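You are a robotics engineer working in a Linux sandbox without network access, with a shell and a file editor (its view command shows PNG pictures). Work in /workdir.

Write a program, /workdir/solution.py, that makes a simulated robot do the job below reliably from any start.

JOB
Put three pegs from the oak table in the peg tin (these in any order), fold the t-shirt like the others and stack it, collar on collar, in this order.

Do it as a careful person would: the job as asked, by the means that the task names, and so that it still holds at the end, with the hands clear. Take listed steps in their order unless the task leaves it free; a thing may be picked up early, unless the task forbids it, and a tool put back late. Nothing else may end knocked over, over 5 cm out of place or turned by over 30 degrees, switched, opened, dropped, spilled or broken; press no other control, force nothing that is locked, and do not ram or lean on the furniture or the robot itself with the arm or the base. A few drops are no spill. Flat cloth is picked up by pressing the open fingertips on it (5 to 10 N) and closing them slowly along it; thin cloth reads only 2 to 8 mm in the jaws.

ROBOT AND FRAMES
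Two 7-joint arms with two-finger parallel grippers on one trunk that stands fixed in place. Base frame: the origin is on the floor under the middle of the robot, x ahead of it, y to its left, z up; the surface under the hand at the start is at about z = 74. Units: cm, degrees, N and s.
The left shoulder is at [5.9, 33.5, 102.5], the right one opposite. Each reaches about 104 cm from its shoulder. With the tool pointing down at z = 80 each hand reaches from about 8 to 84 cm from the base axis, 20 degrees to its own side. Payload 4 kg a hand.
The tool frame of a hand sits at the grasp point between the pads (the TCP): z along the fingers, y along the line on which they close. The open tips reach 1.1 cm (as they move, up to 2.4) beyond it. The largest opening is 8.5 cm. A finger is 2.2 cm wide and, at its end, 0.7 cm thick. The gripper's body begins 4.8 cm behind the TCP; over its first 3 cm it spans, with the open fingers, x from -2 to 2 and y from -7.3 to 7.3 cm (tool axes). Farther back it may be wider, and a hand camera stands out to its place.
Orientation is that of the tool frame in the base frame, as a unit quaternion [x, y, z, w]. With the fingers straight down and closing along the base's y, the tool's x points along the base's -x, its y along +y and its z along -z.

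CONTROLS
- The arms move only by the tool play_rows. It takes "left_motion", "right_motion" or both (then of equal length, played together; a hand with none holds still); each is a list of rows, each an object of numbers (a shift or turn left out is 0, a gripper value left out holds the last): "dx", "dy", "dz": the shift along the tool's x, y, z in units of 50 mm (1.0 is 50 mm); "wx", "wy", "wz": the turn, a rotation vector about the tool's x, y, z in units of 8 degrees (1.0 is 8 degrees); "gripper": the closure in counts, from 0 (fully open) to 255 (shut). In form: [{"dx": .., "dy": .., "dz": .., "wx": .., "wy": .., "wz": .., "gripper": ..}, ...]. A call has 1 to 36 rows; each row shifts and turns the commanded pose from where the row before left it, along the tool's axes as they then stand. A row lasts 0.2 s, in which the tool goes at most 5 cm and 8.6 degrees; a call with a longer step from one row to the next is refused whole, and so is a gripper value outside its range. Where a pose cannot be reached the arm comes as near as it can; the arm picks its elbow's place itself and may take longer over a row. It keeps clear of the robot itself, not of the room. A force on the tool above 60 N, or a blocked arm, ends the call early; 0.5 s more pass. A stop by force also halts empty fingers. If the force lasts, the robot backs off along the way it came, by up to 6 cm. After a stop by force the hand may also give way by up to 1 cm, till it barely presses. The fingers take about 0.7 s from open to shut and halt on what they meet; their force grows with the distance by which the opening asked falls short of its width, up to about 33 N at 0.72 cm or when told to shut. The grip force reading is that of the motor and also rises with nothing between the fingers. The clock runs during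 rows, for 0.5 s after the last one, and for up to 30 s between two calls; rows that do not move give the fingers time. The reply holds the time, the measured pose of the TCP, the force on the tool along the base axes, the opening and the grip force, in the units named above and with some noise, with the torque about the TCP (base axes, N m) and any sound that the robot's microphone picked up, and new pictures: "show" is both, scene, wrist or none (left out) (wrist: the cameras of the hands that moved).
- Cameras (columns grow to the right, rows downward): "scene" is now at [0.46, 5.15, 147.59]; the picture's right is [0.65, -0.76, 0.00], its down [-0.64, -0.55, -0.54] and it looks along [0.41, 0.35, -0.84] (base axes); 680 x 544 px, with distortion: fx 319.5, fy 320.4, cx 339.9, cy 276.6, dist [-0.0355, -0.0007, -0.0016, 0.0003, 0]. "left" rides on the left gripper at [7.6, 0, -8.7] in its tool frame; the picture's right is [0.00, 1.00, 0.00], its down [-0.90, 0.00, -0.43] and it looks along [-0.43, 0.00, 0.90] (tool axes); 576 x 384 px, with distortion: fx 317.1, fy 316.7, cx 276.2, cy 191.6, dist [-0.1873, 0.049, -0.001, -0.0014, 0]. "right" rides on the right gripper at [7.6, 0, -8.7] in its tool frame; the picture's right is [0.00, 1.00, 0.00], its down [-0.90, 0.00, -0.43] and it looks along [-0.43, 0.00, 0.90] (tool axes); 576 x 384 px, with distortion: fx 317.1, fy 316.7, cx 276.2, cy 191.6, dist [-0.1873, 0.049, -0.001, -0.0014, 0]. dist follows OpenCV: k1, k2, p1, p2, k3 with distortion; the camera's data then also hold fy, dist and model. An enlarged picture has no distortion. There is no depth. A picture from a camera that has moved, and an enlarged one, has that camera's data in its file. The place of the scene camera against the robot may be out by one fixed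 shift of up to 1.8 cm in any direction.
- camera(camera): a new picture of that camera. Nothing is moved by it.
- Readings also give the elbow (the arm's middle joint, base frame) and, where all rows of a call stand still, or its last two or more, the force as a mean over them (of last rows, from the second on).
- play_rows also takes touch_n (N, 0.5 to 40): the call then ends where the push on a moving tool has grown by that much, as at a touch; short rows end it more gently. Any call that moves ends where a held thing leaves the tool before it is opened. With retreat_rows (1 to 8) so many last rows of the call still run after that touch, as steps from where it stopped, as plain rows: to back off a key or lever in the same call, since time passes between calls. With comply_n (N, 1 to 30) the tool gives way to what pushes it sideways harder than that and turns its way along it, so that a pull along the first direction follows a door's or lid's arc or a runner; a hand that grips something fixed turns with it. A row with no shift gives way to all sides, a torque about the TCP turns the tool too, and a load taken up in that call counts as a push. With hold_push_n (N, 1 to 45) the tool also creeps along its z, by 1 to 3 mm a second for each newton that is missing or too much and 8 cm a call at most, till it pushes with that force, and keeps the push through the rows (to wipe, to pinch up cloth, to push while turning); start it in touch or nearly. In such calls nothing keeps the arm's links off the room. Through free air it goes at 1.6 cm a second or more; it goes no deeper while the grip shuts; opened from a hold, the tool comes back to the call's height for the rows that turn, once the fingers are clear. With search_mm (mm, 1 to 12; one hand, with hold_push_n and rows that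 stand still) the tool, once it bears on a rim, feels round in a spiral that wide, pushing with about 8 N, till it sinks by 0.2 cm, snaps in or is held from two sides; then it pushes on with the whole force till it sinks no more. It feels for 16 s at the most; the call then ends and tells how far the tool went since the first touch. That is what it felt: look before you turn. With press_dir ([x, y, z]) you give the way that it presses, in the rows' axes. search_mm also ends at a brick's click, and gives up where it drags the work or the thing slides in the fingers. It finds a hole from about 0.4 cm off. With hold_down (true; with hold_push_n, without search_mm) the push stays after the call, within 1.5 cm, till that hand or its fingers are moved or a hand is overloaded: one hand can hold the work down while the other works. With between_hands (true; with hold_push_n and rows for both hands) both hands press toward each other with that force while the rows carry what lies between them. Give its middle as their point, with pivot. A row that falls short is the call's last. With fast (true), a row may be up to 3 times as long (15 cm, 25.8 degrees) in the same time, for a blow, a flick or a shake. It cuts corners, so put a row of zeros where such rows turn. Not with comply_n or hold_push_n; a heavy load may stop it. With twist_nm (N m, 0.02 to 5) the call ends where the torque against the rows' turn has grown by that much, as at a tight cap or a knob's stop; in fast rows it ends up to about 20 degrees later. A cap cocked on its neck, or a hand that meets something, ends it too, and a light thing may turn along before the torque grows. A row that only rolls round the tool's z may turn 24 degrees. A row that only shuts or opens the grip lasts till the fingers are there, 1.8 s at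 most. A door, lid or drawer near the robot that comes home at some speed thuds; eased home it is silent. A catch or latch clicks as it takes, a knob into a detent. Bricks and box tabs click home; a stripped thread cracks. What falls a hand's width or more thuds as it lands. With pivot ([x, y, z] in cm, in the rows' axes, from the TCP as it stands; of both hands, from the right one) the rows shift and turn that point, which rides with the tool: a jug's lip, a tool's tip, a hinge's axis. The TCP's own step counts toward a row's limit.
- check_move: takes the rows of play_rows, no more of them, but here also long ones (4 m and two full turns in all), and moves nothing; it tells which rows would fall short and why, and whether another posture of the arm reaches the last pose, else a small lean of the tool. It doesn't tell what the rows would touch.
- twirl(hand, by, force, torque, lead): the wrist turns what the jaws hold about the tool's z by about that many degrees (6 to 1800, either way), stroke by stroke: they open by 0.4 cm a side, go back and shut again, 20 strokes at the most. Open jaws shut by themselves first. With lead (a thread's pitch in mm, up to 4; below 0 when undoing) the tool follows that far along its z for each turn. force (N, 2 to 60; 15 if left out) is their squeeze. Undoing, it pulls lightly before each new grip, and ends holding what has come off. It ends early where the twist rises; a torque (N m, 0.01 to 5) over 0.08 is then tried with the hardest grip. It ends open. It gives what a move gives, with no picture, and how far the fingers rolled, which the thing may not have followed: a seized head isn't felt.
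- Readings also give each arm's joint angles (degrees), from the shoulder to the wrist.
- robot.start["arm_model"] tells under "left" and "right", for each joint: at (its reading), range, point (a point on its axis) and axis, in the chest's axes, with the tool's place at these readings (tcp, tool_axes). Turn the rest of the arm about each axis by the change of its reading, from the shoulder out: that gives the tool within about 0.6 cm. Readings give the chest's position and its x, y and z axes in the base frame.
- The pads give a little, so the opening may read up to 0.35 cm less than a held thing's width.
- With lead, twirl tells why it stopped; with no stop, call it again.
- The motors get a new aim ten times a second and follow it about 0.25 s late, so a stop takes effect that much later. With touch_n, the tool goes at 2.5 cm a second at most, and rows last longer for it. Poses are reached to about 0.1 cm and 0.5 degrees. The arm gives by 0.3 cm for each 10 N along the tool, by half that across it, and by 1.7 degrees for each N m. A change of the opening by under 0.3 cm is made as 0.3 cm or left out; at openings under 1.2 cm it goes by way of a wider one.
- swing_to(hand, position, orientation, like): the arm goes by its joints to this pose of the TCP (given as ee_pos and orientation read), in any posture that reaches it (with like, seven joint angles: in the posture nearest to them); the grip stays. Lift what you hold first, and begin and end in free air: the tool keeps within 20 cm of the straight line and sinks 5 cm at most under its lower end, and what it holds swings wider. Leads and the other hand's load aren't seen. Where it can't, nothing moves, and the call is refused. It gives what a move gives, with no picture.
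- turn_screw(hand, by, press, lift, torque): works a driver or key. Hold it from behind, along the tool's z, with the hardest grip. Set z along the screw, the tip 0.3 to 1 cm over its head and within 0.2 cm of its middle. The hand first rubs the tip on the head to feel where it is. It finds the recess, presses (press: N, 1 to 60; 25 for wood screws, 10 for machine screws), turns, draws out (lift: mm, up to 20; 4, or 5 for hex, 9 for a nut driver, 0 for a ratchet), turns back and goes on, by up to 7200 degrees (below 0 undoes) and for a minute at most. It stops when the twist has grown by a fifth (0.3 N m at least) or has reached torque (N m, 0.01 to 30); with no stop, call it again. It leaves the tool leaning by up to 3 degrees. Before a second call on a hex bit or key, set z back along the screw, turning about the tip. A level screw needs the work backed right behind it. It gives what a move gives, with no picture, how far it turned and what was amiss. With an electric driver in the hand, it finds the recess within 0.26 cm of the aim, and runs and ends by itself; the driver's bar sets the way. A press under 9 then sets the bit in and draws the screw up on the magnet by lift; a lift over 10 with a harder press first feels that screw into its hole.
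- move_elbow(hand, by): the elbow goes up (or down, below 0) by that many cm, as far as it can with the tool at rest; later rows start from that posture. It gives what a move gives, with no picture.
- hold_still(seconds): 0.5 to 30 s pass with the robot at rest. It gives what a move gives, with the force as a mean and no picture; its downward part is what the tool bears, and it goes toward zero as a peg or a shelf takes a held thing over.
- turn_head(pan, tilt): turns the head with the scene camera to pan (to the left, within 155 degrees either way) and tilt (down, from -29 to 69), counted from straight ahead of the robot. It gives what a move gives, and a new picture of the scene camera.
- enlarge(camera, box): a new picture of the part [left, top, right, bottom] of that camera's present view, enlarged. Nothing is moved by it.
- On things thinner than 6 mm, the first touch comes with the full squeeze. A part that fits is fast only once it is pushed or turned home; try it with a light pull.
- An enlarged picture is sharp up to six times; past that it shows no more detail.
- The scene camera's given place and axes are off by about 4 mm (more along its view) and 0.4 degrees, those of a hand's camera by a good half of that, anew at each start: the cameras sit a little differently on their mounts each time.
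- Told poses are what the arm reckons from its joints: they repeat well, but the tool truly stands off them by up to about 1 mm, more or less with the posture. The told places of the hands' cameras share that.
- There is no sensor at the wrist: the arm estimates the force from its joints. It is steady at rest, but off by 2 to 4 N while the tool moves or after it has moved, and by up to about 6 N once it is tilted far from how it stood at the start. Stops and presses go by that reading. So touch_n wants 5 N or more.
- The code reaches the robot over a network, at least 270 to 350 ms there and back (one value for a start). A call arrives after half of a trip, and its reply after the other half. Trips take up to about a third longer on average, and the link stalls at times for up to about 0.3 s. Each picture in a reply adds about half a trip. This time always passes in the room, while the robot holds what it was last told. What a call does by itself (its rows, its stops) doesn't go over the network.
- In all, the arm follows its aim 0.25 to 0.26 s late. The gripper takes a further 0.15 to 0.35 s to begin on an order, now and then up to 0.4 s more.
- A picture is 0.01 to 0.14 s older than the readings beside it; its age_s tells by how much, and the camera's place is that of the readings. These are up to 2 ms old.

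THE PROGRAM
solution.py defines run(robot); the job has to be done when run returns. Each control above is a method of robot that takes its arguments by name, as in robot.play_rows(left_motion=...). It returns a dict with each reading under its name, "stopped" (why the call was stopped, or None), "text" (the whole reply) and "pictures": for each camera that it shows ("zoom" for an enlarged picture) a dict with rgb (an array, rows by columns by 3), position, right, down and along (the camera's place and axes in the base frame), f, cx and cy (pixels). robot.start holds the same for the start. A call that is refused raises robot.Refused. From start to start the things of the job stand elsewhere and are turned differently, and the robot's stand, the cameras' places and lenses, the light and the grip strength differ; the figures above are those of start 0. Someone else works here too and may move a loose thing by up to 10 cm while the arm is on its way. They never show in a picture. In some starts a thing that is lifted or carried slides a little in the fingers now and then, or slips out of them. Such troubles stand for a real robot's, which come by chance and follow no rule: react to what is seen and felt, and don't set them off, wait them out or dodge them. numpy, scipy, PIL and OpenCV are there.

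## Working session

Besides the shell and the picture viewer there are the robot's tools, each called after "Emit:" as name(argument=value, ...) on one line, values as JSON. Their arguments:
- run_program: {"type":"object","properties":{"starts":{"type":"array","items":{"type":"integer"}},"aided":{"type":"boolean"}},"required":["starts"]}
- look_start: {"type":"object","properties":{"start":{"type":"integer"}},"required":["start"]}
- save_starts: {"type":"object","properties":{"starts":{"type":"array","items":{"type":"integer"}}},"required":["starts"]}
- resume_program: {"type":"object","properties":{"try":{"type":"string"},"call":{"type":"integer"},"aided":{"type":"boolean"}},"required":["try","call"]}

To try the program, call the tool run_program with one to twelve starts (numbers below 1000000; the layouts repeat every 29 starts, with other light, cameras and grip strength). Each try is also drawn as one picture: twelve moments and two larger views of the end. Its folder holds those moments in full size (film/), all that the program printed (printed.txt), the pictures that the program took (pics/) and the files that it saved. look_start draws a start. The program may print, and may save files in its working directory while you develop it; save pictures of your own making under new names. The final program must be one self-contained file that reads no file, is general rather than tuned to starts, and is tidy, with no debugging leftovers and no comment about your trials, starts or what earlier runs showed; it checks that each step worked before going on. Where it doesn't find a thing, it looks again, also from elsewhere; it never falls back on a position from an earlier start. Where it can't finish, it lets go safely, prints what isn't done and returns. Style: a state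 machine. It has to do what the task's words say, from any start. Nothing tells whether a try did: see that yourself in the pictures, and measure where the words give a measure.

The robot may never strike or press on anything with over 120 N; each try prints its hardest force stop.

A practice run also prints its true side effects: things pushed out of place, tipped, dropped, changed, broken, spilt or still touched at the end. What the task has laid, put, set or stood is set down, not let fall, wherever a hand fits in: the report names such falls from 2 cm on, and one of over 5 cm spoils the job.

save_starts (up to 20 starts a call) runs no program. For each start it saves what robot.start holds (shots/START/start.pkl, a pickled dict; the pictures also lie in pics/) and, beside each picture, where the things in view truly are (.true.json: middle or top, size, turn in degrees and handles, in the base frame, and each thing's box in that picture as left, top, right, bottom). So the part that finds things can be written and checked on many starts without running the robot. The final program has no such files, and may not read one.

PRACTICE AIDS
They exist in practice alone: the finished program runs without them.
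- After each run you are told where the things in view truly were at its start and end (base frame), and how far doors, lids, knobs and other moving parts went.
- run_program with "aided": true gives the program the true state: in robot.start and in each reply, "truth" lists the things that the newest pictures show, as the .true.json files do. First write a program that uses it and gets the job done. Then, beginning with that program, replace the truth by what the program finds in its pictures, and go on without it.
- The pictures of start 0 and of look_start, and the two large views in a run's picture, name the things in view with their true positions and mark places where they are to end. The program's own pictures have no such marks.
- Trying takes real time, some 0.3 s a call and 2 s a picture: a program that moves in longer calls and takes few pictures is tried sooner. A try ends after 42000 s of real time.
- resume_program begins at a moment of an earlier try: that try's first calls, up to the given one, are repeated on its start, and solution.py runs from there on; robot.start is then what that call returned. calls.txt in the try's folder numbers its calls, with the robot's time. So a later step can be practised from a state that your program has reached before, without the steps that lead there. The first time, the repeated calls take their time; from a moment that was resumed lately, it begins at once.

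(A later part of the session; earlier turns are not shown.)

```bash
cd /workdir && ls && wc -l src/*.py && cat dev/mk.sh && cat dev/sub.py
```

```text
__pycache__
dev
old4
old5
old6
old7
old8
pics
runs
shots
solution.py
src
start0
tmp
  321 src/arms.py
  555 src/job.py
  272 src/plan.py
  192 src/scene.py
  107 src/shirt.py
  109 src/view.py
 1556 total
#!/bin/bash
# mk.sh OUT [trace]
cd /workdir; cat src/arms.py src/view.py src/scene.py src/shirt.py src/plan.py src/job.py > $1
[ -n "$2" ] && cat dev/trace.py >> $1
exit 0
def sub(fn,*pairs):
    fn='/workdir/'+fn;s=open(fn).read()
    for a,b in pairs:
        assert s.count(a)==1,(fn,a,s.count(a)); s=s.replace(a,b)
    open(fn,'w').write(s)
```

```bash
cd /workdir && cat src/arms.py src/view.py
```

```text
"""Put three pegs in the peg tin, then fold the t-shirt and stack it on the pile."""
import re
from collections import namedtuple
from contextlib import suppress
from functools import partial
from itertools import product

import cv2
import numpy as np
from scipy import ndimage, optimize
from scipy.spatial.transform import Rotation

HANDS = ("left", "right")
SIDE = {"left": 1, "right": -1}
SHOULDER = {hand: np.array([6.0, 33.0 * SIDE[hand], 102.5]) for hand in HANDS}
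UPPER_ARM, FOREARM, HAND_LENGTH = 42.1, 31.4, 33.35
FINGER = 2.4  # from the TCP to the ends of the shut fingers
TABLE = 74.0
UP = np.array([0.0, 0.0, 1.0])


class Trouble(Exception):
    """A step did not go as it should."""


class OutOfSight(Trouble):
    """A thing is not in the head's picture."""


# ---------------------------------------------------------------- geometry

def dot(first, second):
    return np.einsum("...i,...i->...", first, second)


def length(vector):
    return np.sqrt(dot(vector, vector))


def unit(vector):
    return vector / (length(vector)[..., None] + 1e-9)


def heading(degrees):
    return np.stack([np.cos(np.radians(degrees)), np.sin(np.radians(degrees))], axis=-1)


def bearing(vector):
    return np.degrees(np.arctan2(vector[..., 1], vector[..., 0]))


def wrap(degrees, period=360.0):
    return (degrees + period / 2) % period - period / 2


def across(vector):
    """The vector turned a quarter turn to the left."""
    return np.stack([-vector[..., 1], vector[..., 0]], axis=-1)


def with_z(xy, z):
    return np.stack(np.broadcast_arrays(xy[..., 0], xy[..., 1], z), axis=-1)


def above(xy, height):
    """The point at a height over the table."""
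    return with_z(xy, TABLE + height)


def grid(*ranges):
    """Every combination of the ranges' values, one flat array for each range."""
    return [values.ravel() for values in np.meshgrid(*ranges, indexing="ij")]


def straight(points):
    """The ends of the straight line through a row of points, and the most by which a point misses it."""
    shares = np.linspace(0, 1, len(points))
    slope, start = np.polyfit(shares, points, 1)
    return start, start + slope, length(points - start - shares[:, None] * slope).max()


def over(value, easy, limit):
    """A cost that is zero as far as `easy`, one at `limit` and steep beyond it."""
    share = np.maximum((value - easy) / (limit - easy), 0)
    return np.minimum(share, 1) ** 3 + 30 * np.maximum(share - 1, 0)


# ---------------------------------------------------------------- postures

# The fingertips' place, the way the fingers point, and the bearing of the camera's side of the hand.
Posture = namedtuple("Posture", "tip pointing yaw cost opening", defaults=(0.0, None))


def aim(direction, lean):
    """Straight down, leant toward a bearing."""
    return with_z(heading(direction) * np.sin(np.radians(lean))[..., None], -np.cos(np.radians(lean)))


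def camera_side(pointing, yaw):
    level = with_z(heading(yaw), 0.0)
    return unit(level - pointing * dot(level, pointing)[..., None])


def tool_axes(posture):
    side = camera_side(posture.pointing, posture.yaw)
    return Rotation.from_matrix(np.column_stack([side, np.cross(posture.pointing, side), posture.pointing]))


def outward(hand, tip):
    return bearing(tip[..., :2] - SHOULDER[hand][:2])


def arm_joints(hand, tip, pointing):
    """The elbow, held upright, and the wrist."""
    wrist = tip - HAND_LENGTH * pointing
    span, along = length(wrist - SHOULDER[hand])[..., None], unit(wrist - SHOULDER[hand])
    out = np.minimum((span ** 2 + UPPER_ARM ** 2 - FOREARM ** 2) / (2 * span), UPPER_ARM)
    return SHOULDER[hand] + along * out + unit(UP - along * along[..., 2:]) * np.sqrt(UPPER_ARM ** 2 - out ** 2), wrist


def effort(hand, tip, pointing, yaw, other=None):
    """How near a posture comes to the arm's limits, to the table and to the other hand's fingertips."""
    elbow, wrist = arm_joints(hand, tip, pointing)
    reach, forearm = wrist - SHOULDER[hand], unit(wrist - elbow)
    span, swing = length(reach), bearing(reach)
    camera = tip + 7.6 * camera_side(pointing, yaw) - 11.1 * pointing
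    out = unit(reach[..., :2])
    slopes = [np.degrees(np.arctan2(dot(link[..., :2], out), -link[..., 2])) for link in (forearm, pointing)]
    lean = np.degrees(np.arccos(-pointing[..., 2]))
    cost = (over(span, 60, 71.5) + over(span, 38, 31) + over(-SIDE[hand] * swing, 55, 82)
            + over(dot(forearm, pointing), 0.1, -0.3) + over(slopes[0] - slopes[1], 30, -25)
            + over(abs(yaw - swing), 100, 160) + over(lean - 4 * (tip[..., 2] - TABLE), 22, 53)
            + over(camera[..., 2] - TABLE, 9, 6))
    if other is not None:
        apart = (other - tip)[..., :2]
        room = np.maximum(length(apart) / 2, length(apart) - 11)
        for point, radius, margin in ((camera, 3, 3), (tip - 12 * pointing, 4.5, 2), (wrist, 5, 7)):
            cost = cost + over(room - radius - dot((point - tip)[..., :2], unit(apart)), margin, 0.3)
    return cost


def cheapest(tip, pointings, yaws, costs):
    """The best of the postures that lie along the last axis of the costs."""
    pick = costs.argmin(axis=-1)[..., None]
    pointing = np.take_along_axis(np.broadcast_to(pointings, costs.shape + (3,)), pick[..., None], -2)[..., 0, :]
    return Posture(tip, pointing, np.take_along_axis(np.broadcast_to(yaws, costs.shape), pick, -1)[..., 0], costs.min(axis=-1))


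def roll(pointing, yaw):
    """How much the fingers lean toward the camera's side, which twists pinched cloth in its own plane."""
    return dot(pointing[..., :2], heading(yaw))


def hold_posture(hand, tip, yaw, other=None, wish=None, keep_roll=None):
    """The easiest posture with a given yaw; if they can, the fingers point as `wish` does and keep a roll."""
    swerves, leans = grid(np.arange(-180.0, 180, 30 if keep_roll is None else 10), np.array([0.0, 8, 16, 24, 32, 39, 46, 52, 59, 67, 75, 82, 88]))
    useful = np.where(leans == 0, swerves == 0, (leans < 35) | (abs(swerves) < 70))
    yaw, out = np.asarray(yaw)[..., None], outward(hand, tip)[..., None]
    pointings = aim(out + swerves[useful], leans[useful])
    costs = effort(hand, tip[..., None, :], pointings, yaw, None if other is None else other[..., None, :])
    costs += 0.3 * length(pointings - aim(out, 18)) ** 2 if wish is None else length(pointings - wish[..., None, :]) ** 2
    if keep_roll is not None:
        costs += 5 * (roll(pointings, yaw) - keep_roll) ** 2
    return cheapest(tip, pointings, yaw, costs)


def pinch_posture(hand, tip, ridge, skew, other=None, steep=80, flips=(0.0, 180.0)):
    """The easiest posture with level fingertips that pinch up a ridge along a bearing, give or take `skew`, or twice that if need be.

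    A lean of `steep` costs one; `flips` are the ends of the ridge that the camera may face.
    """
    skews, flips, leans = grid(np.array([-2, -1.4, -0.9, -0.45, 0, 0.45, 0.9, 1.4, 2]), np.array(flips), np.array([-22.0, -15, -7, 0, 9, 17, 24, 30, 36, 42, 48]))
    out = outward(hand, tip)[..., None]
    yaws = out + wrap(np.asarray(ridge)[..., None] + flips + skews * skew - out)
    pointings = aim(yaws, leans)
    costs = effort(hand, tip[..., None, :], pointings, yaws, None if other is None else other[..., None, :])
    costs += 0.4 * skews ** 2 + (leans / steep) ** 2 + 0.1 * ((yaws - out) / 90) ** 2
    return cheapest(tip, pointings, yaws, costs)


def crowding(postures):
    """How near the arms come to each other."""
    if len(postures) < 2:
        return 0.0
    points = []
    for hand, posture in postures.items():
        elbow, wrist = arm_joints(hand, posture.tip, posture.pointing)
        links = ((SHOULDER[hand], elbow), (elbow, wrist), (wrist, posture.tip - 9 * posture.pointing))
        points.append(np.stack([a + (b - a) * share for a, b in links for share in (0, 0.25, 0.5, 0.75)], axis=-2))
    return over(length(points[0][..., None, :] - points[1][..., None, :, :]).min(axis=(-1, -2)), 22, 12.5)


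def total(postures):
    return sum(posture.cost for posture in postures.values()) + crowding(postures)


# ---------------------------------------------------------------- arms

class Arms:
    """Moves the hands through postures and keeps the newest readings."""

    def __init__(self, robot):
        self.robot = robot
        self.now = dict(robot.start)

    def call(self, control, **arguments):
        try:
            reply = getattr(self.robot, control)(**arguments)
        except self.robot.Refused as refusal:
            raise Trouble(f"{control} was refused: {refusal}") from refusal
        self.now.update(reply)
        return reply

    def axes(self, hand):
        return Rotation.from_quat(self.now[hand + "_orientation"])

    def tip(self, hand):
        return self.now[hand + "_ee_pos"] + self.axes(hand).apply(FINGER * UP)

    def posture(self, hand):
        _, closing, pointing = self.axes(hand).as_matrix().T
        out = outward(hand, self.tip(hand))
        return Posture(self.tip(hand), pointing, out + wrap(bearing(closing) + 90 - out))

    def opening(self, hand):
        return self.now[hand + "_opening"]

    def rows(self, stations, pace):
        """Rows that take the hands from station to station in step with each other, and how many it takes to each station."""
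        poses = {hand: (self.tip(hand), self.axes(hand)) for hand in stations[0]}
        rows, counts = {hand: [] for hand in poses}, []
        for station in stations:
            legs, count = {}, 1
            for hand, (tip, axes) in poses.items():
                shift, turn = station[hand].tip - tip, (axes.inv() * tool_axes(station[hand])).as_rotvec()
                far = length(shift) + FINGER * length(turn[:2])
                count = max(count, int(np.ceil(max(far / 4.9 / pace, np.degrees(length(turn)) / 8.4 / max(pace, 1)))))
                legs[hand] = shift, turn
            for hand, (shift, turn) in legs.items():
                step = Rotation.from_rotvec(turn / count)
                for _ in range(count):
                    tip, axes = poses[hand]
                    poses[hand] = tip + shift / count, axes * step
                    along = axes.inv().apply(shift / count) + FINGER * (UP - step.apply(UP))
                    row = dict(zip(("dx", "dy", "dz", "wx", "wy", "wz"), [*along / 5, *np.degrees(turn) / count / 8]))
                    if station[hand].opening is not None:
                        row["gripper"] = closure(station[hand].opening)
                    rows[hand].append({name: float(value) for name, value in row.items()})
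            counts.append(count)
        return rows, np.cumsum(counts)

    def move(self, stations, pace=1.0, **options):
        """Play the stations, each a posture for every moving hand. Tells whether a touch ended the move.

        Where a hand falls only a little short of a row, the move goes on from there.
        """
        if pace > 1:
            options["fast"] = True
        for _ in range(10):
            rows, ends = self.rows(stations, pace)
            reply = self.call("play_rows", **{hand + "_motion": rows[hand][:36] for hand in rows}, **options)
            if reply["stopped"] and "touch_n" in options and "left the tool" not in reply["stopped"]:
                return True
            short = re.search(r"row (\d+)[^\n]*short by ([\d.]+) cm", reply["text"])
            if reply["stopped"] or "out of reach" in reply["text"] and not (short and float(short[2]) < 3.5):
                break
            stations = [station for station, end in zip(stations, ends) if end > (int(short[1]) if short else 36)]
            if not stations:
                return False
        raise Trouble(reply["stopped"] or "a hand fell short")

    def grip(self, hands, opening):
        self.call("play_rows", **{hand + "_motion": [{"gripper": closure(opening)}] for hand in hands})

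    def arcs(self, goals, opening=None):
        """Stations that take the hands round their shoulders to the goals' places and yaws."""
        stations = [{} for _ in range(4)]
        for hand, goal in goals.items():
            start, end = (np.array([outward(hand, p.tip), length((p.tip - SHOULDER[hand])[:2]), p.tip[2], p.yaw])
                          for p in (self.posture(hand), goal))
            for index, station in enumerate(stations, 1):
                angle, radius, z, yaw = start + (end - start) * index / len(stations)
                tip = with_z(SHOULDER[hand][:2] + radius * heading(angle), z)
                others = [other.tip for name, other in goals.items() if name != hand and index == len(stations)]
                station[hand] = hold_posture(hand, tip, yaw, *others)._replace(opening=opening)
        return stations

    @staticmethod
    def parking(hand):
        tip = above(SHOULDER[hand][:2] + 46 * heading(72.0 * SIDE[hand]), 30)
        return hold_posture(hand, tip, outward(hand, tip))

    def parked(self, hand):
        return length(self.tip(hand) - self.parking(hand).tip) < 2

    def reset(self, hand):
        """Swing to the parking place with the elbow upright."""
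        goal = self.parking(hand)
        self.call("swing_to", hand=hand, position=(goal.tip - FINGER * goal.pointing).tolist(),
                  orientation=tool_axes(goal).as_quat().tolist(), like=[-72, 21, 0, 77, 0, 82, 0])

    def park(self):
        """Raise the hands and take them out to the sides, clear of the head's view."""
        away = {hand: self.posture(hand) for hand in HANDS if not self.parked(hand)}
        if away:
            tips = {hand: with_z(now.tip, max(now.tip[2], TABLE + 24)) for hand, now in away.items()}
            with suppress(Trouble):
                self.move([{hand: hold_posture(hand, tips[hand], now.yaw, partner(tips, hand)) for hand, now in away.items()}], 1.5)
                self.move(self.arcs({hand: self.parking(hand) for hand in away}), 1.5)
        for hand in sorted(HANDS, key=lambda name: -SIDE[name] * self.tip(name)[1]):
            if not self.parked(hand) or max(abs(self.now[hand + "_joint angles"][joint]) for joint in (2, 4)) > 30:
                self.reset(hand)


def closure(opening):
    return float(255 * (1 - opening / 8.5))


def partner(places, hand):
    """The other hand's place, if it has one."""
    return next((place for name, place in places.items() if name != hand), None)


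# ---------------------------------------------------------------- pictures

CELL = 0.25  # the side of one cell of the plan view
PLAN = np.stack(np.meshgrid(np.arange(12.0, 120.0, CELL), np.arange(-90.0, 100.0, CELL), indexing="ij"), axis=-1)


def sample(field, xy):
    """The values of a plan-view field at places on the table."""
    index = np.rint((np.asarray(xy)[..., :2] - PLAN[0, 0]) / CELL).astype(int)
    return field[np.clip(index[..., 0], 0, len(PLAN) - 1), np.clip(index[..., 1], 0, PLAN.shape[1] - 1)]


def smooth_sample(field, xy):
    return ndimage.map_coordinates(field, np.moveaxis((xy - PLAN[0, 0]) / CELL, -1, 0), order=1, mode="nearest")


def filled(polygon):
    """The plan-view mask of a polygon."""
    corners = np.rint((np.asarray(polygon)[:, 1::-1] - PLAN[0, 0, ::-1]) / CELL).astype(np.int32)
    return cv2.fillPoly(np.zeros(PLAN.shape[:2], np.uint8), [corners], 1) > 0


def depth(mask):
    """How far inside the mask each cell lies; negative outside."""
    inside, outside = (cv2.distanceTransform(part.astype(np.uint8), cv2.DIST_L2, 5) for part in (mask, ~mask))
    return np.where(mask, inside - 0.5, 0.5 - outside) * CELL


def opened(mask, radius):
    return depth(depth(mask) > radius) > -radius


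def closed(mask, radius):
    return ~opened(~mask, radius)


def pieces(mask, least_area):
    """The connected parts of a mask, the largest first."""
    labels, _ = ndimage.label(mask)
    areas = np.bincount(labels.ravel())[1:] * CELL ** 2
    return [labels == index + 1 for index in np.argsort(-areas) if areas[index] >= least_area]


def outline(mask):
    """The outer edge of a mask as a ring of places."""
    contours, _ = cv2.findContours(mask.astype(np.uint8), cv2.RETR_EXTERNAL, cv2.CHAIN_APPROX_NONE)
    ring = max(contours, key=len)[:, 0, ::-1] * CELL + PLAN[0, 0]
    return ndimage.gaussian_filter1d(ring, 1.5, axis=0, mode="wrap")


def placed(points, origin, angle):
    """Points given in a frame whose first axis has this bearing, as places on the table."""
    points, axis = np.asarray(points, float), heading(angle)[..., None, :]
    return origin[..., None, :] + points[..., :1] * axis + points[..., 1:] * across(axis)


def both_sides(points):
    return np.concatenate([points, np.asarray(points)[::-1] * [1, -1]])


def rectangle(centre, angle, size):
    return placed(np.array([[1, 1], [-1, 1], [-1, -1], [1, -1]]) * np.asarray(size) / 2, centre, angle)


def fit(field, shape, guess, prior=lambda _: ()):
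    """The numbers that put the points of shape(numbers) where the field is zero, and the points' mean miss."""
    def misses(change):
        return np.append(smooth_sample(field, shape(guess + change)), prior(guess + change))

    change = optimize.least_squares(lambda x: misses(x - 100), np.full(len(guess), 100.0), loss="cauchy", f_scale=0.6,
                                    diff_step=1e-3, max_nfev=40).x - 100
    return guess + change, np.minimum(abs(smooth_sample(field, shape(guess + change))), 4).mean()


class View:
    """A picture with the place of its camera."""

    def __init__(self, picture, correction=0.0):
        self.rgb = np.array(picture["rgb"])
        self.position = np.asarray(picture["position"], float) + correction
        self.axes = np.array([picture["right"], picture["down"], picture["along"]], float)
        self.focal = np.array([picture["f"], picture.get("fy") or picture["f"]])
        self.centre = np.array([picture["cx"], picture["cy"]])
        self.lens = np.zeros(5) if picture.get("dist") is None else picture["dist"]

    def pixels(self, points):
        local = (np.asarray(points, float) - self.position) @ self.axes.T
        x, y = np.moveaxis(local[..., :2] / np.maximum(local[..., 2:], 1e-3), -1, 0)
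        k1, k2, p1, p2, _ = self.lens
        square = np.minimum(x * x + y * y, 2.5)
        gain = 1 + k1 * square + k2 * square ** 2
        bent = np.stack([x * gain + 2 * p1 * x * y + p2 * (square + 2 * x * x),
                         y * gain + 2 * p2 * x * y + p1 * (square + 2 * y * y)], axis=-1)
        return self.centre + self.focal * bent

    def ray(self, pixel):
        """The way to what a pixel of an enlarged picture shows."""
        return unit(np.append((pixel - self.centre) / self.focal, 1) @ self.axes)

    def behind(self, points):
        """The places on the table that these points hide."""
        return (self.position + (points - self.position) * (self.position[2] - TABLE) / (self.position - points)[..., 2:])[..., :2]

    def plan(self, height):
        """The picture as seen from straight above at a height over the table; black where nothing is seen."""
        pixels = np.clip(self.pixels(above(PLAN, height)), -9, 9000).astype(np.float32)
        return cv2.remap(self.rgb, pixels, None, cv2.INTER_LINEAR).astype(np.float32)
```

```bash
cd /workdir && cat src/scene.py src/shirt.py
```

```text
# ---------------------------------------------------------------- the table and the rigid things on it

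TABLE_SIZE = np.array([72.0, 100.0])
FOLDED_SIZE = np.array([24.4, 21.4])
PILE_SIZE, PILE_HEIGHT = np.array([23.0, 20.6]), 3.7  # the box that the pile's rounded edges seem to be, seen from the side
PILE_OUTLINE = np.array([[-11.4, 3], [-11, 7], [-9, 9.8], [-6, 10], [-2, 10.2], [2, 10.3], [6, 10.5], [8, 10.5], [11.2, 7], [11.1, 0], [10.6, -7],
                         [8, -10.1], [6, -10.2], [2, -10.3], [-2, -10.2], [-6, -9.8], [-9, -9.3], [-11.3, -7], [-11.7, -3]])  # seen from above
TIN_SIZE, TIN_HEIGHT = np.array([15.0, 10.0]), 4.5
PEG_WIDTH = 1.6
Place = namedtuple("Place", "centre angle")


def blueness(picture):
    return np.log((picture[..., 2] + 3) / (picture[..., 0] + 3))


def find_table(view):
    """The middle of the rectangle of the table's size that is paler than the room beyond each of its sides, as oak is."""
    plan, cells = view.plan(0), (TABLE_SIZE / CELL).astype(int)
    seen, pale = plan.sum(axis=-1) > 0, np.log(plan + 3) @ [-2.0, 1.0, 1.0]
    pale -= np.median(pale[seen & (length(PLAN - [60, 0]) < 35)])
    wood = depth(seen & (pale < 0.8)) > 2
    score = 2 * ndimage.uniform_filter(seen * np.clip(1 + pale / 0.3, 0, 1), cells, mode="constant")
    for axis, way in product((0, 1), (-1, 1)):
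        steps = ndimage.gaussian_filter(pale, np.roll([3, 12], axis), order=np.roll([1, 0], axis)) / 0.008
        lines = ndimage.uniform_filter1d(way * steps / (1 + abs(steps)) * wood, cells[1 - axis], 1 - axis, mode="constant")
        lines = ndimage.gaussian_filter1d(ndimage.maximum_filter1d(lines, 9, axis), 4, axis)
        score = score + ndimage.shift(lines, np.roll([way * cells[axis] // 2, 0], axis), order=0)
    return PLAN[np.unravel_index(np.argmax(score * (abs(PLAN[..., 0] - 65) < 20)), score.shape)]


def box_outline(view, centre, angle, size, height):
    """Places along the outline of a box as the camera sees it against the table."""
    corners = rectangle(centre, angle, size)
    points = []
    for start, end in zip(corners, np.roll(corners, -1, axis=0)):
        edge = start + (end - start) * np.linspace(0.2, 0.8, 7)[:, None]
        side_shows = dot(across(start - end), view.position[:2] - start) > 0
        points.append(view.behind(above(edge, 0 if side_shows else height)))
    return np.concatenate(points)


def fit_box(view, mask, size, height, guesses):
    """The place of a box that best explains a mask, and the mean miss of its outline."""
    field = depth(mask)
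    fits = [fit(field, lambda x: box_outline(view, x[:2], x[2], size, height), np.append(*guess)) for guess in guesses]
    numbers, miss = min(fits, key=lambda result: result[1])
    return Place(numbers[:2], numbers[2]), miss


def turned_guesses(view, mask, height):
    middle = PLAN[mask].mean(axis=0)
    middle += (view.position[:2] - middle) * height / 2 / (view.position[2] - TABLE)
    return [Place(middle, angle) for angle in range(0, 180, 30)]


def tin_below(view, expected):
    """The tin's place in a hand's picture, found by the end of its rim that the fingers do not hide; else None."""
    plan = view.plan(TIN_HEIGHT)
    blue = opened((blueness(plan) > 0.47) & (plan[..., 2] > 20) & (length(PLAN - expected.centre) < 19), 0.2)
    parts = pieces(closed(blue, 5), 25)
    if not parts:
        return None
    hull = filled(cv2.convexHull(PLAN[parts[0]].astype(np.float32))[:, 0])
    angle = expected.angle + 180 * (dot(heading(expected.angle), view.axes[1, :2]) > 0)
    rim = both_sides([[0.5, 0.1], [0.5, 0.2], [0.5, 0.3], *([along, 0.5] for along in np.linspace(0, 0.38, 6))]) * TIN_SIZE
    middle = PLAN[hull].mean(axis=0)
    middle += (dot(PLAN[hull] - middle, heading(angle)).max() - TIN_SIZE[0] / 2) * heading(angle)
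    numbers, miss = fit(depth(hull), lambda x: placed(rim, x[:2], x[2]), np.append(middle, angle))
    return Place(numbers[:2], numbers[2]) if miss < 0.8 else None


def find_pegs(view, bare, clear):
    """The pegs on the bare part of the table, the clearest first. A peg is a bar lighter than the wood on both sides."""
    plan = view.plan(PEG_WIDTH / 2)
    light = np.log(plan[..., :2].mean(axis=-1) + 3)
    shade = ndimage.grey_closing(light, 4)
    blue = blueness(plan)
    bare = bare & (depth(plan.sum(axis=-1) > 0) > 1)
    if not bare.any():
        return []
    wood = bare & (blue < np.median(blue[bare]) + 0.4) & (shade > np.median(shade[bare]) - 0.5)
    ground = ndimage.gaussian_filter(shade * wood, 16) / (ndimage.gaussian_filter(1.0 * wood, 16) + 1e-6)
    glow = np.float32((np.clip(shade - ground, -0.03, 0.4) + 0.6 * np.minimum(shade - ndimage.grey_opening(light, 4), 0.5)) * wood)
    cells = np.stack(np.meshgrid(*[np.arange(-28, 29) * CELL] * 2, indexing="ij"), axis=-1)
    angles, scores = np.arange(0.0, 180, 5), []
    for angle in angles:
        along, aside = dot(cells, heading(angle)), dot(cells, heading(angle + 90))
        bar, flank = abs(aside) < 0.55, (abs(along) < 5) & (abs(abs(aside) - 2) < 0.7)
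        parts = [bar & (abs(along - middle) < 1.6) for middle in (-3.2, 0, 3.2)]
        parts += [flank & (aside < 0), flank & (aside > 0), bar & (abs(abs(along) - 6) < 0.8)]
        means = np.array([cv2.filter2D(glow, -1, np.float32(part / part.sum())) for part in parts])
        scores.append((means[:3].min(axis=0) + means[:3].mean(axis=0)) / 2 - means[3:].max(axis=0))
    best, turn = np.max(scores, axis=0), np.argmax(scores, axis=0)
    peaks = np.argwhere((best == ndimage.maximum_filter(best, 21)) & (best > clear))
    return [Place(PLAN[cell], angles[turn[cell]]) for cell in sorted(map(tuple, peaks), key=lambda cell: -best[cell])]


def fingertip_ray(view, tip, axes):
    """The way in which an enlarged picture shows the ends of a hand's shut fingers against the wood."""
    brown = ndimage.gaussian_filter(view.rgb @ [1.0, 0.0, -1.0], 1.5)
    pixels = np.stack(np.meshgrid(np.arange(brown.shape[1]), np.arange(brown.shape[0])), axis=-1)
    expected = view.pixels(tip)
    near = length(pixels - expected) < 5 * view.focal[0] / length(tip - view.position)
    labels, count = ndimage.label(ndimage.binary_opening(near & (brown < 0.33 * np.median(brown[near])), iterations=3))
    if count == 0:
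        raise Trouble("the fingers are not in the picture")
    finger = pixels[labels == 1 + np.bincount(labels.ravel())[1:].argmax()]
    ways = heading(bearing(expected - view.pixels(tip - axes.apply(UP))) + np.array([-35, 35]))
    corners = view.pixels(tip + axes.apply(with_z(rectangle(np.zeros(2), 0.0, (1.4, 1.4)), 0.0)))
    return view.ray(expected + np.linalg.solve(ways, (finger @ ways.T).max(axis=0) - (corners @ ways.T).max(axis=0)))


class Scene:
    """What one picture shows on the table. Colour tells wood, white cloth, its stripes and the blue tin apart."""

    def __init__(self, view, table):
        self.view, self.plan = view, view.plan(0)
        self.top = filled(rectangle(table, 0.0, TABLE_SIZE))
        light = self.plan.mean(axis=-1)
        blue = blueness(self.plan)
        inner = (depth(self.top) > 3) & (light > 0)
        wood = inner & (blue < np.percentile(blue[inner], 25) + 0.3)
        self.blue = np.where((depth(self.top) > -3.5) & (light > 8), blue - np.median(blue[wood]), 0)
        self.light = light / np.median(light[wood])
        self.tin_mask = self.find_tin_mask()
        white = (self.blue > 0.43) & (self.light > 0.22) & (depth(self.tin_mask) < -0.8)
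        self.white = opened(ndimage.binary_fill_holes(closed(opened(white, 0.2), 0.4)), 0.4)
        self.stripes = self.white & (self.blue > np.median(self.blue[self.white]) + 0.11) if self.white.any() else self.white

    def find_tin_mask(self):
        hulls = [filled(cv2.convexHull(outline(piece).astype(np.float32))[:, 0])
                 for piece in pieces(closed((self.blue > 1.15) & (self.light < 0.9), 0.4), 15)]
        fits = [hull for hull in hulls if 130 < hull.sum() * CELL ** 2 < 330]
        return max(fits, key=lambda hull: self.blue[hull].mean(), default=np.zeros_like(self.top))

    def tin(self):
        if not self.tin_mask.any():
            return None
        place, miss = fit_box(self.view, self.tin_mask, TIN_SIZE, TIN_HEIGHT, turned_guesses(self.view, self.tin_mask, TIN_HEIGHT))
        return place if miss < 0.8 else None

    def pile(self, last=None):
        """The pile's place; its angle is the way to the collar, the end without stripes."""
        found = []
        for piece in pieces(self.white, 400):
            guesses = turned_guesses(self.view, piece, PILE_HEIGHT) + [last] * (last is not None)
            place, miss = fit_box(self.view, piece, PILE_SIZE, PILE_HEIGHT, guesses)
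            marks = PLAN[self.stripes & self.covered(place, PILE_SIZE, PILE_HEIGHT) & (depth(piece) > 1)]
            if miss < 0.8 and len(marks) * CELL ** 2 > 8:
                to_collar = self.view.behind(above(place.centre, PILE_HEIGHT)) - np.median(marks, axis=0)
                angle = place.angle + 90 * np.rint(wrap(bearing(to_collar) - place.angle) / 90)
                found.append(fit_box(self.view, piece, PILE_SIZE, PILE_HEIGHT, [Place(place.centre, wrap(angle))]))
        return min(found, key=lambda result: result[1])[0] if found else None

    def cloth_on(self, place):
        """The piece of white cloth that covers a place's middle; else None."""
        return next((piece for piece in pieces(self.white, 300) if sample(piece, self.view.behind(above(place.centre, PILE_HEIGHT)))), None)

    def pile_below(self, expected):
        """The pile's place in a picture from straight above it; else None."""
        piece = self.cloth_on(expected)
        if piece is None:
            return None
        middle = expected.centre + PLAN[piece].mean(axis=0) - self.view.behind(above(expected.centre, PILE_HEIGHT))
        numbers, miss = fit(depth(piece), lambda x: self.view.behind(above(placed(PILE_OUTLINE, x[:2], x[2]), PILE_HEIGHT - 0.5)),
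                            np.append(middle, expected.angle))
        return Place(numbers[:2], numbers[2]) if miss < 0.6 and abs(numbers[2] - expected.angle) < 20 else None

    def overhangs(self, pile):
        """How far the cloth on the pile stands out past each of its four edges, in a picture from straight above it."""
        piece = self.cloth_on(pile)
        if piece is None:
            raise Trouble("the pile is not under the hand")
        eye = self.view.position
        edge = eye[:2] + (outline(piece) - eye[:2]) * (1 - (PILE_HEIGHT + 1) / (eye[2] - TABLE))
        edge = placed(edge - pile.centre, np.zeros(2), -pile.angle)
        return np.array([edge.max(axis=0), -edge.min(axis=0)]) - FOLDED_SIZE / 2

    def covered(self, place, size, height):
        corners = rectangle(*place, size)
        points = np.concatenate([corners, self.view.behind(above(corners, height))])
        return filled(cv2.convexHull(points.astype(np.float32))[:, 0])

    def cloth(self):
        return np.any([np.zeros_like(self.top), *pieces(self.white, 60)], axis=0)

    def bare(self):
        """The part of the table that is neither cloth nor tin."""
        return (depth(self.top) > 0.7) & (depth(self.cloth() | self.tin_mask) < -1.0)


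# ---------------------------------------------------------------- the shirt

# The shirt's pattern is the flat shirt, measured from the hem's middle: toward the collar, and to the left.
SHIRT_LENGTH, HALF_WIDTH = 48.5, 17.3
HALF_OUTLINE = np.array([[0, 17.3], [29.3, 17.3], [28.5, 21.3], [37.5, 26.5], [43.3, 15.5], [47.1, 7], [48.5, 5.4], [47.3, 3], [46.9, 0]])
HALF_SLEEVE_SWING = np.array([[0, 17.3], [19, 17.3], [24, 27], [42, 28], [48.5, 8]])
HALF_STRIPES = np.array([[5.3, 12.6], [32, 12.6]])
FOLD_WIDTH = 19.7  # between the side folds; hung by its middle, the strip widens to the pile's size at its ends
FIRST_CREASE, SECOND_CREASE = 0.55, 0.85  # how far beyond the pinches the creases of the side folds form
FOLD_LINE = FOLD_WIDTH / 2 - FIRST_CREASE  # from the middle line to the pinches
PATTERN_AT = np.array([40.0, 0.0])  # where the pattern lies in the plan-view fields of it
FLAT, SLEEVE_SWING, STRIPES = (depth(filled(both_sides(half) + PATTERN_AT)) for half in (HALF_OUTLINE, HALF_SLEEVE_SWING, HALF_STRIPES))


def slopes(field, blur):
    return np.stack(np.gradient(ndimage.gaussian_filter(field, blur)), axis=-1)


def shoulder_line(asides):
    """The pattern's upper edge at these distances from its middle line."""
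    return np.stack([np.interp(abs(asides), HALF_OUTLINE[:2:-1, 1], HALF_OUTLINE[:2:-1, 0]), asides], axis=-1)


class Shirt:
    """The loose shirt, taken at the height at which its edge lies; `free` are the places that a hand can pinch."""

    def __init__(self, scene, mask, height, free):
        seen_at = scene.view.behind(above(PLAN, height))
        self.mask, self.free = sample(mask, seen_at), free
        self.shade, self.blue = np.log(sample(scene.light, seen_at) + 0.05), sample(scene.blue, seen_at)
        self.field, self.ring, self.centre = depth(self.mask), outline(self.mask), PLAN[self.mask].mean(axis=0)
        self.place, self.face_up = self.match()

    def stripes(self):
        """Places, 3 cm apart, at which there are stripes, and the bearings across them. A stripe is both darker and bluer."""
        bluer, darker = (slopes(field, 1) @ [1, 1j] * (self.field > 1.2) for field in (self.blue, -self.shade))
        strength, grain = (ndimage.gaussian_filter(bluer * other, 5)[::12, ::12] for other in (darker.conj(), darker))
        striped = (np.minimum(strength.real, abs(grain)) > 1e-3) & (self.field[::12, ::12] > 1.5)
        return PLAN[::12, ::12][striped], np.degrees(np.angle(grain[striped])) / 2

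    def match(self):
        """The pattern's place that best explains the edge and the stripes, or None for a heap; and whether the front is up."""
        run = np.cumsum(length(self.ring - np.roll(self.ring, 1, axis=0)))
        edge = self.ring[np.searchsorted(run, np.arange(0, run[-1], 2))]
        inward, flat_inward = sample(bearing(slopes(self.field, 4)), edge), bearing(slopes(FLAT, 4))
        marks, ways = self.stripes()
        centres, found = np.stack(grid(np.arange(12.0, 38), np.arange(-13.0, 14)), axis=-1), []
        for angle in np.arange(0.0, 360, 3):
            on_edge, on_marks = (placed(points - self.centre, centres + PATTERN_AT, -angle) for points in (edge, marks))
            agrees = np.exp(-(sample(FLAT, on_edge) / 1.6) ** 2 - (wrap(sample(flat_inward, on_edge) + angle - inward) / 25) ** 2)
            outside = np.clip((-sample(SLEEVE_SWING, on_edge) - 1.5) / 3, 0, 1)
            front = 9 * np.clip(1 + sample(STRIPES, on_marks) / 2, 0, 1) @ np.exp(-(wrap(ways - angle, 180) / 20) ** 2)
            scores = 2 * (agrees * np.where(abs(on_edge[..., 1]) > HALF_WIDTH + 2, 0.6, 1) - outside).sum(axis=-1) + 0.06 * front
            best = scores.argmax()
            found.append((scores[best], Place(placed(-centres[[best]], self.centre, angle)[0], angle), front[best]))
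        score, place, front = max(found, key=lambda result: result[0])
        return place if score > 47 else None, front > 60

    def at(self, points):
        """Where places of the pattern lie on the table."""
        return placed(points, *self.place)

    def inside(self, point, margin):
        """The nearest place that can be pinched with this much cloth all round it."""
        field = np.where(self.free, self.field, np.minimum(self.field, 0.1))
        places = PLAN[field >= min(margin, field.max())]
        return places[length(places - point).argmin()]

    def extreme(self, direction):
        return self.ring[dot(self.ring, direction).argmax()]

    def ends(self):
        """The ends of a heap; first those that stick far out and lie smooth, as a sleeve or a corner does."""
        out = -sample(depth(opened(self.mask, min(4.5, self.field.max() - 0.5))), self.ring)
        ends = np.flatnonzero(out == ndimage.maximum_filter1d(out, 31, mode="wrap"))
        patches = [self.shade[(self.field > 0.8) & (length(PLAN - self.ring[end]) < 3.5)] for end in ends]
        return self.ring[ends[np.argsort(-out[ends] / [0.02 + (patch.std() if len(patch) > 8 else 1) for patch in patches])]]

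    def crossing(self, point, direction):
        """Where a line through a place on the cloth leaves it, behind and ahead."""
        ends = []
        for way in (-1, 1):
            steps = point + way * np.arange(0, 70, 0.1)[:, None] * direction
            ends.append(steps[np.argmax(smooth_sample(self.field, steps) < 0)])
        return np.array(ends)

    def collar(self, side):
        """The pattern's place as the collar and the shoulder of one side (1 is the left) tell it; None unless they lie flat."""
        top = shoulder_line(side * np.arange(-8, 13, 0.7)) - [SHIRT_LENGTH, 0]
        guesses = self.at([[SHIRT_LENGTH + up, aside] for up, aside in product((-2, 1), (-3, 0, 3))])
        fits = [fit(self.field, lambda x: placed(top, x[:2], x[2]), np.append(guess, self.place.angle),
                    lambda x: [0.06 * (x[2] - self.place.angle)]) for guess in guesses]
        numbers, miss = min(fits, key=lambda result: result[1])
        if miss > 0.65 or length(numbers[:2] - guesses.mean(axis=0)) > 5.5 or abs(numbers[2] - self.place.angle) > 18:
            return None
        return Place(numbers[:2] - SHIRT_LENGTH * heading(numbers[2]), numbers[2])

    def fold_line(self, side):
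        """The shoulder's end and the hem's end of a side's fold, if the cloth lies flat at both and beyond them; else None."""
        collar, along = self.collar(side), heading(self.place.angle)
        hem = np.array([self.crossing(point, along)[0] for point in self.at([[12, side * aside] for aside in (FOLD_LINE, 6, 13)])])
        if collar is None or np.ptp(dot(hem, along)) > 2.5:
            return None
        line = np.linspace(placed(shoulder_line(np.array([side * FOLD_LINE])), *collar)[0], hem[0], 9)
        return (line[0], line[-1]) if 42 < length(line[0] - line[-1]) < 49.5 and sample(self.field, line[2:-1]).min() > 3 else None
```

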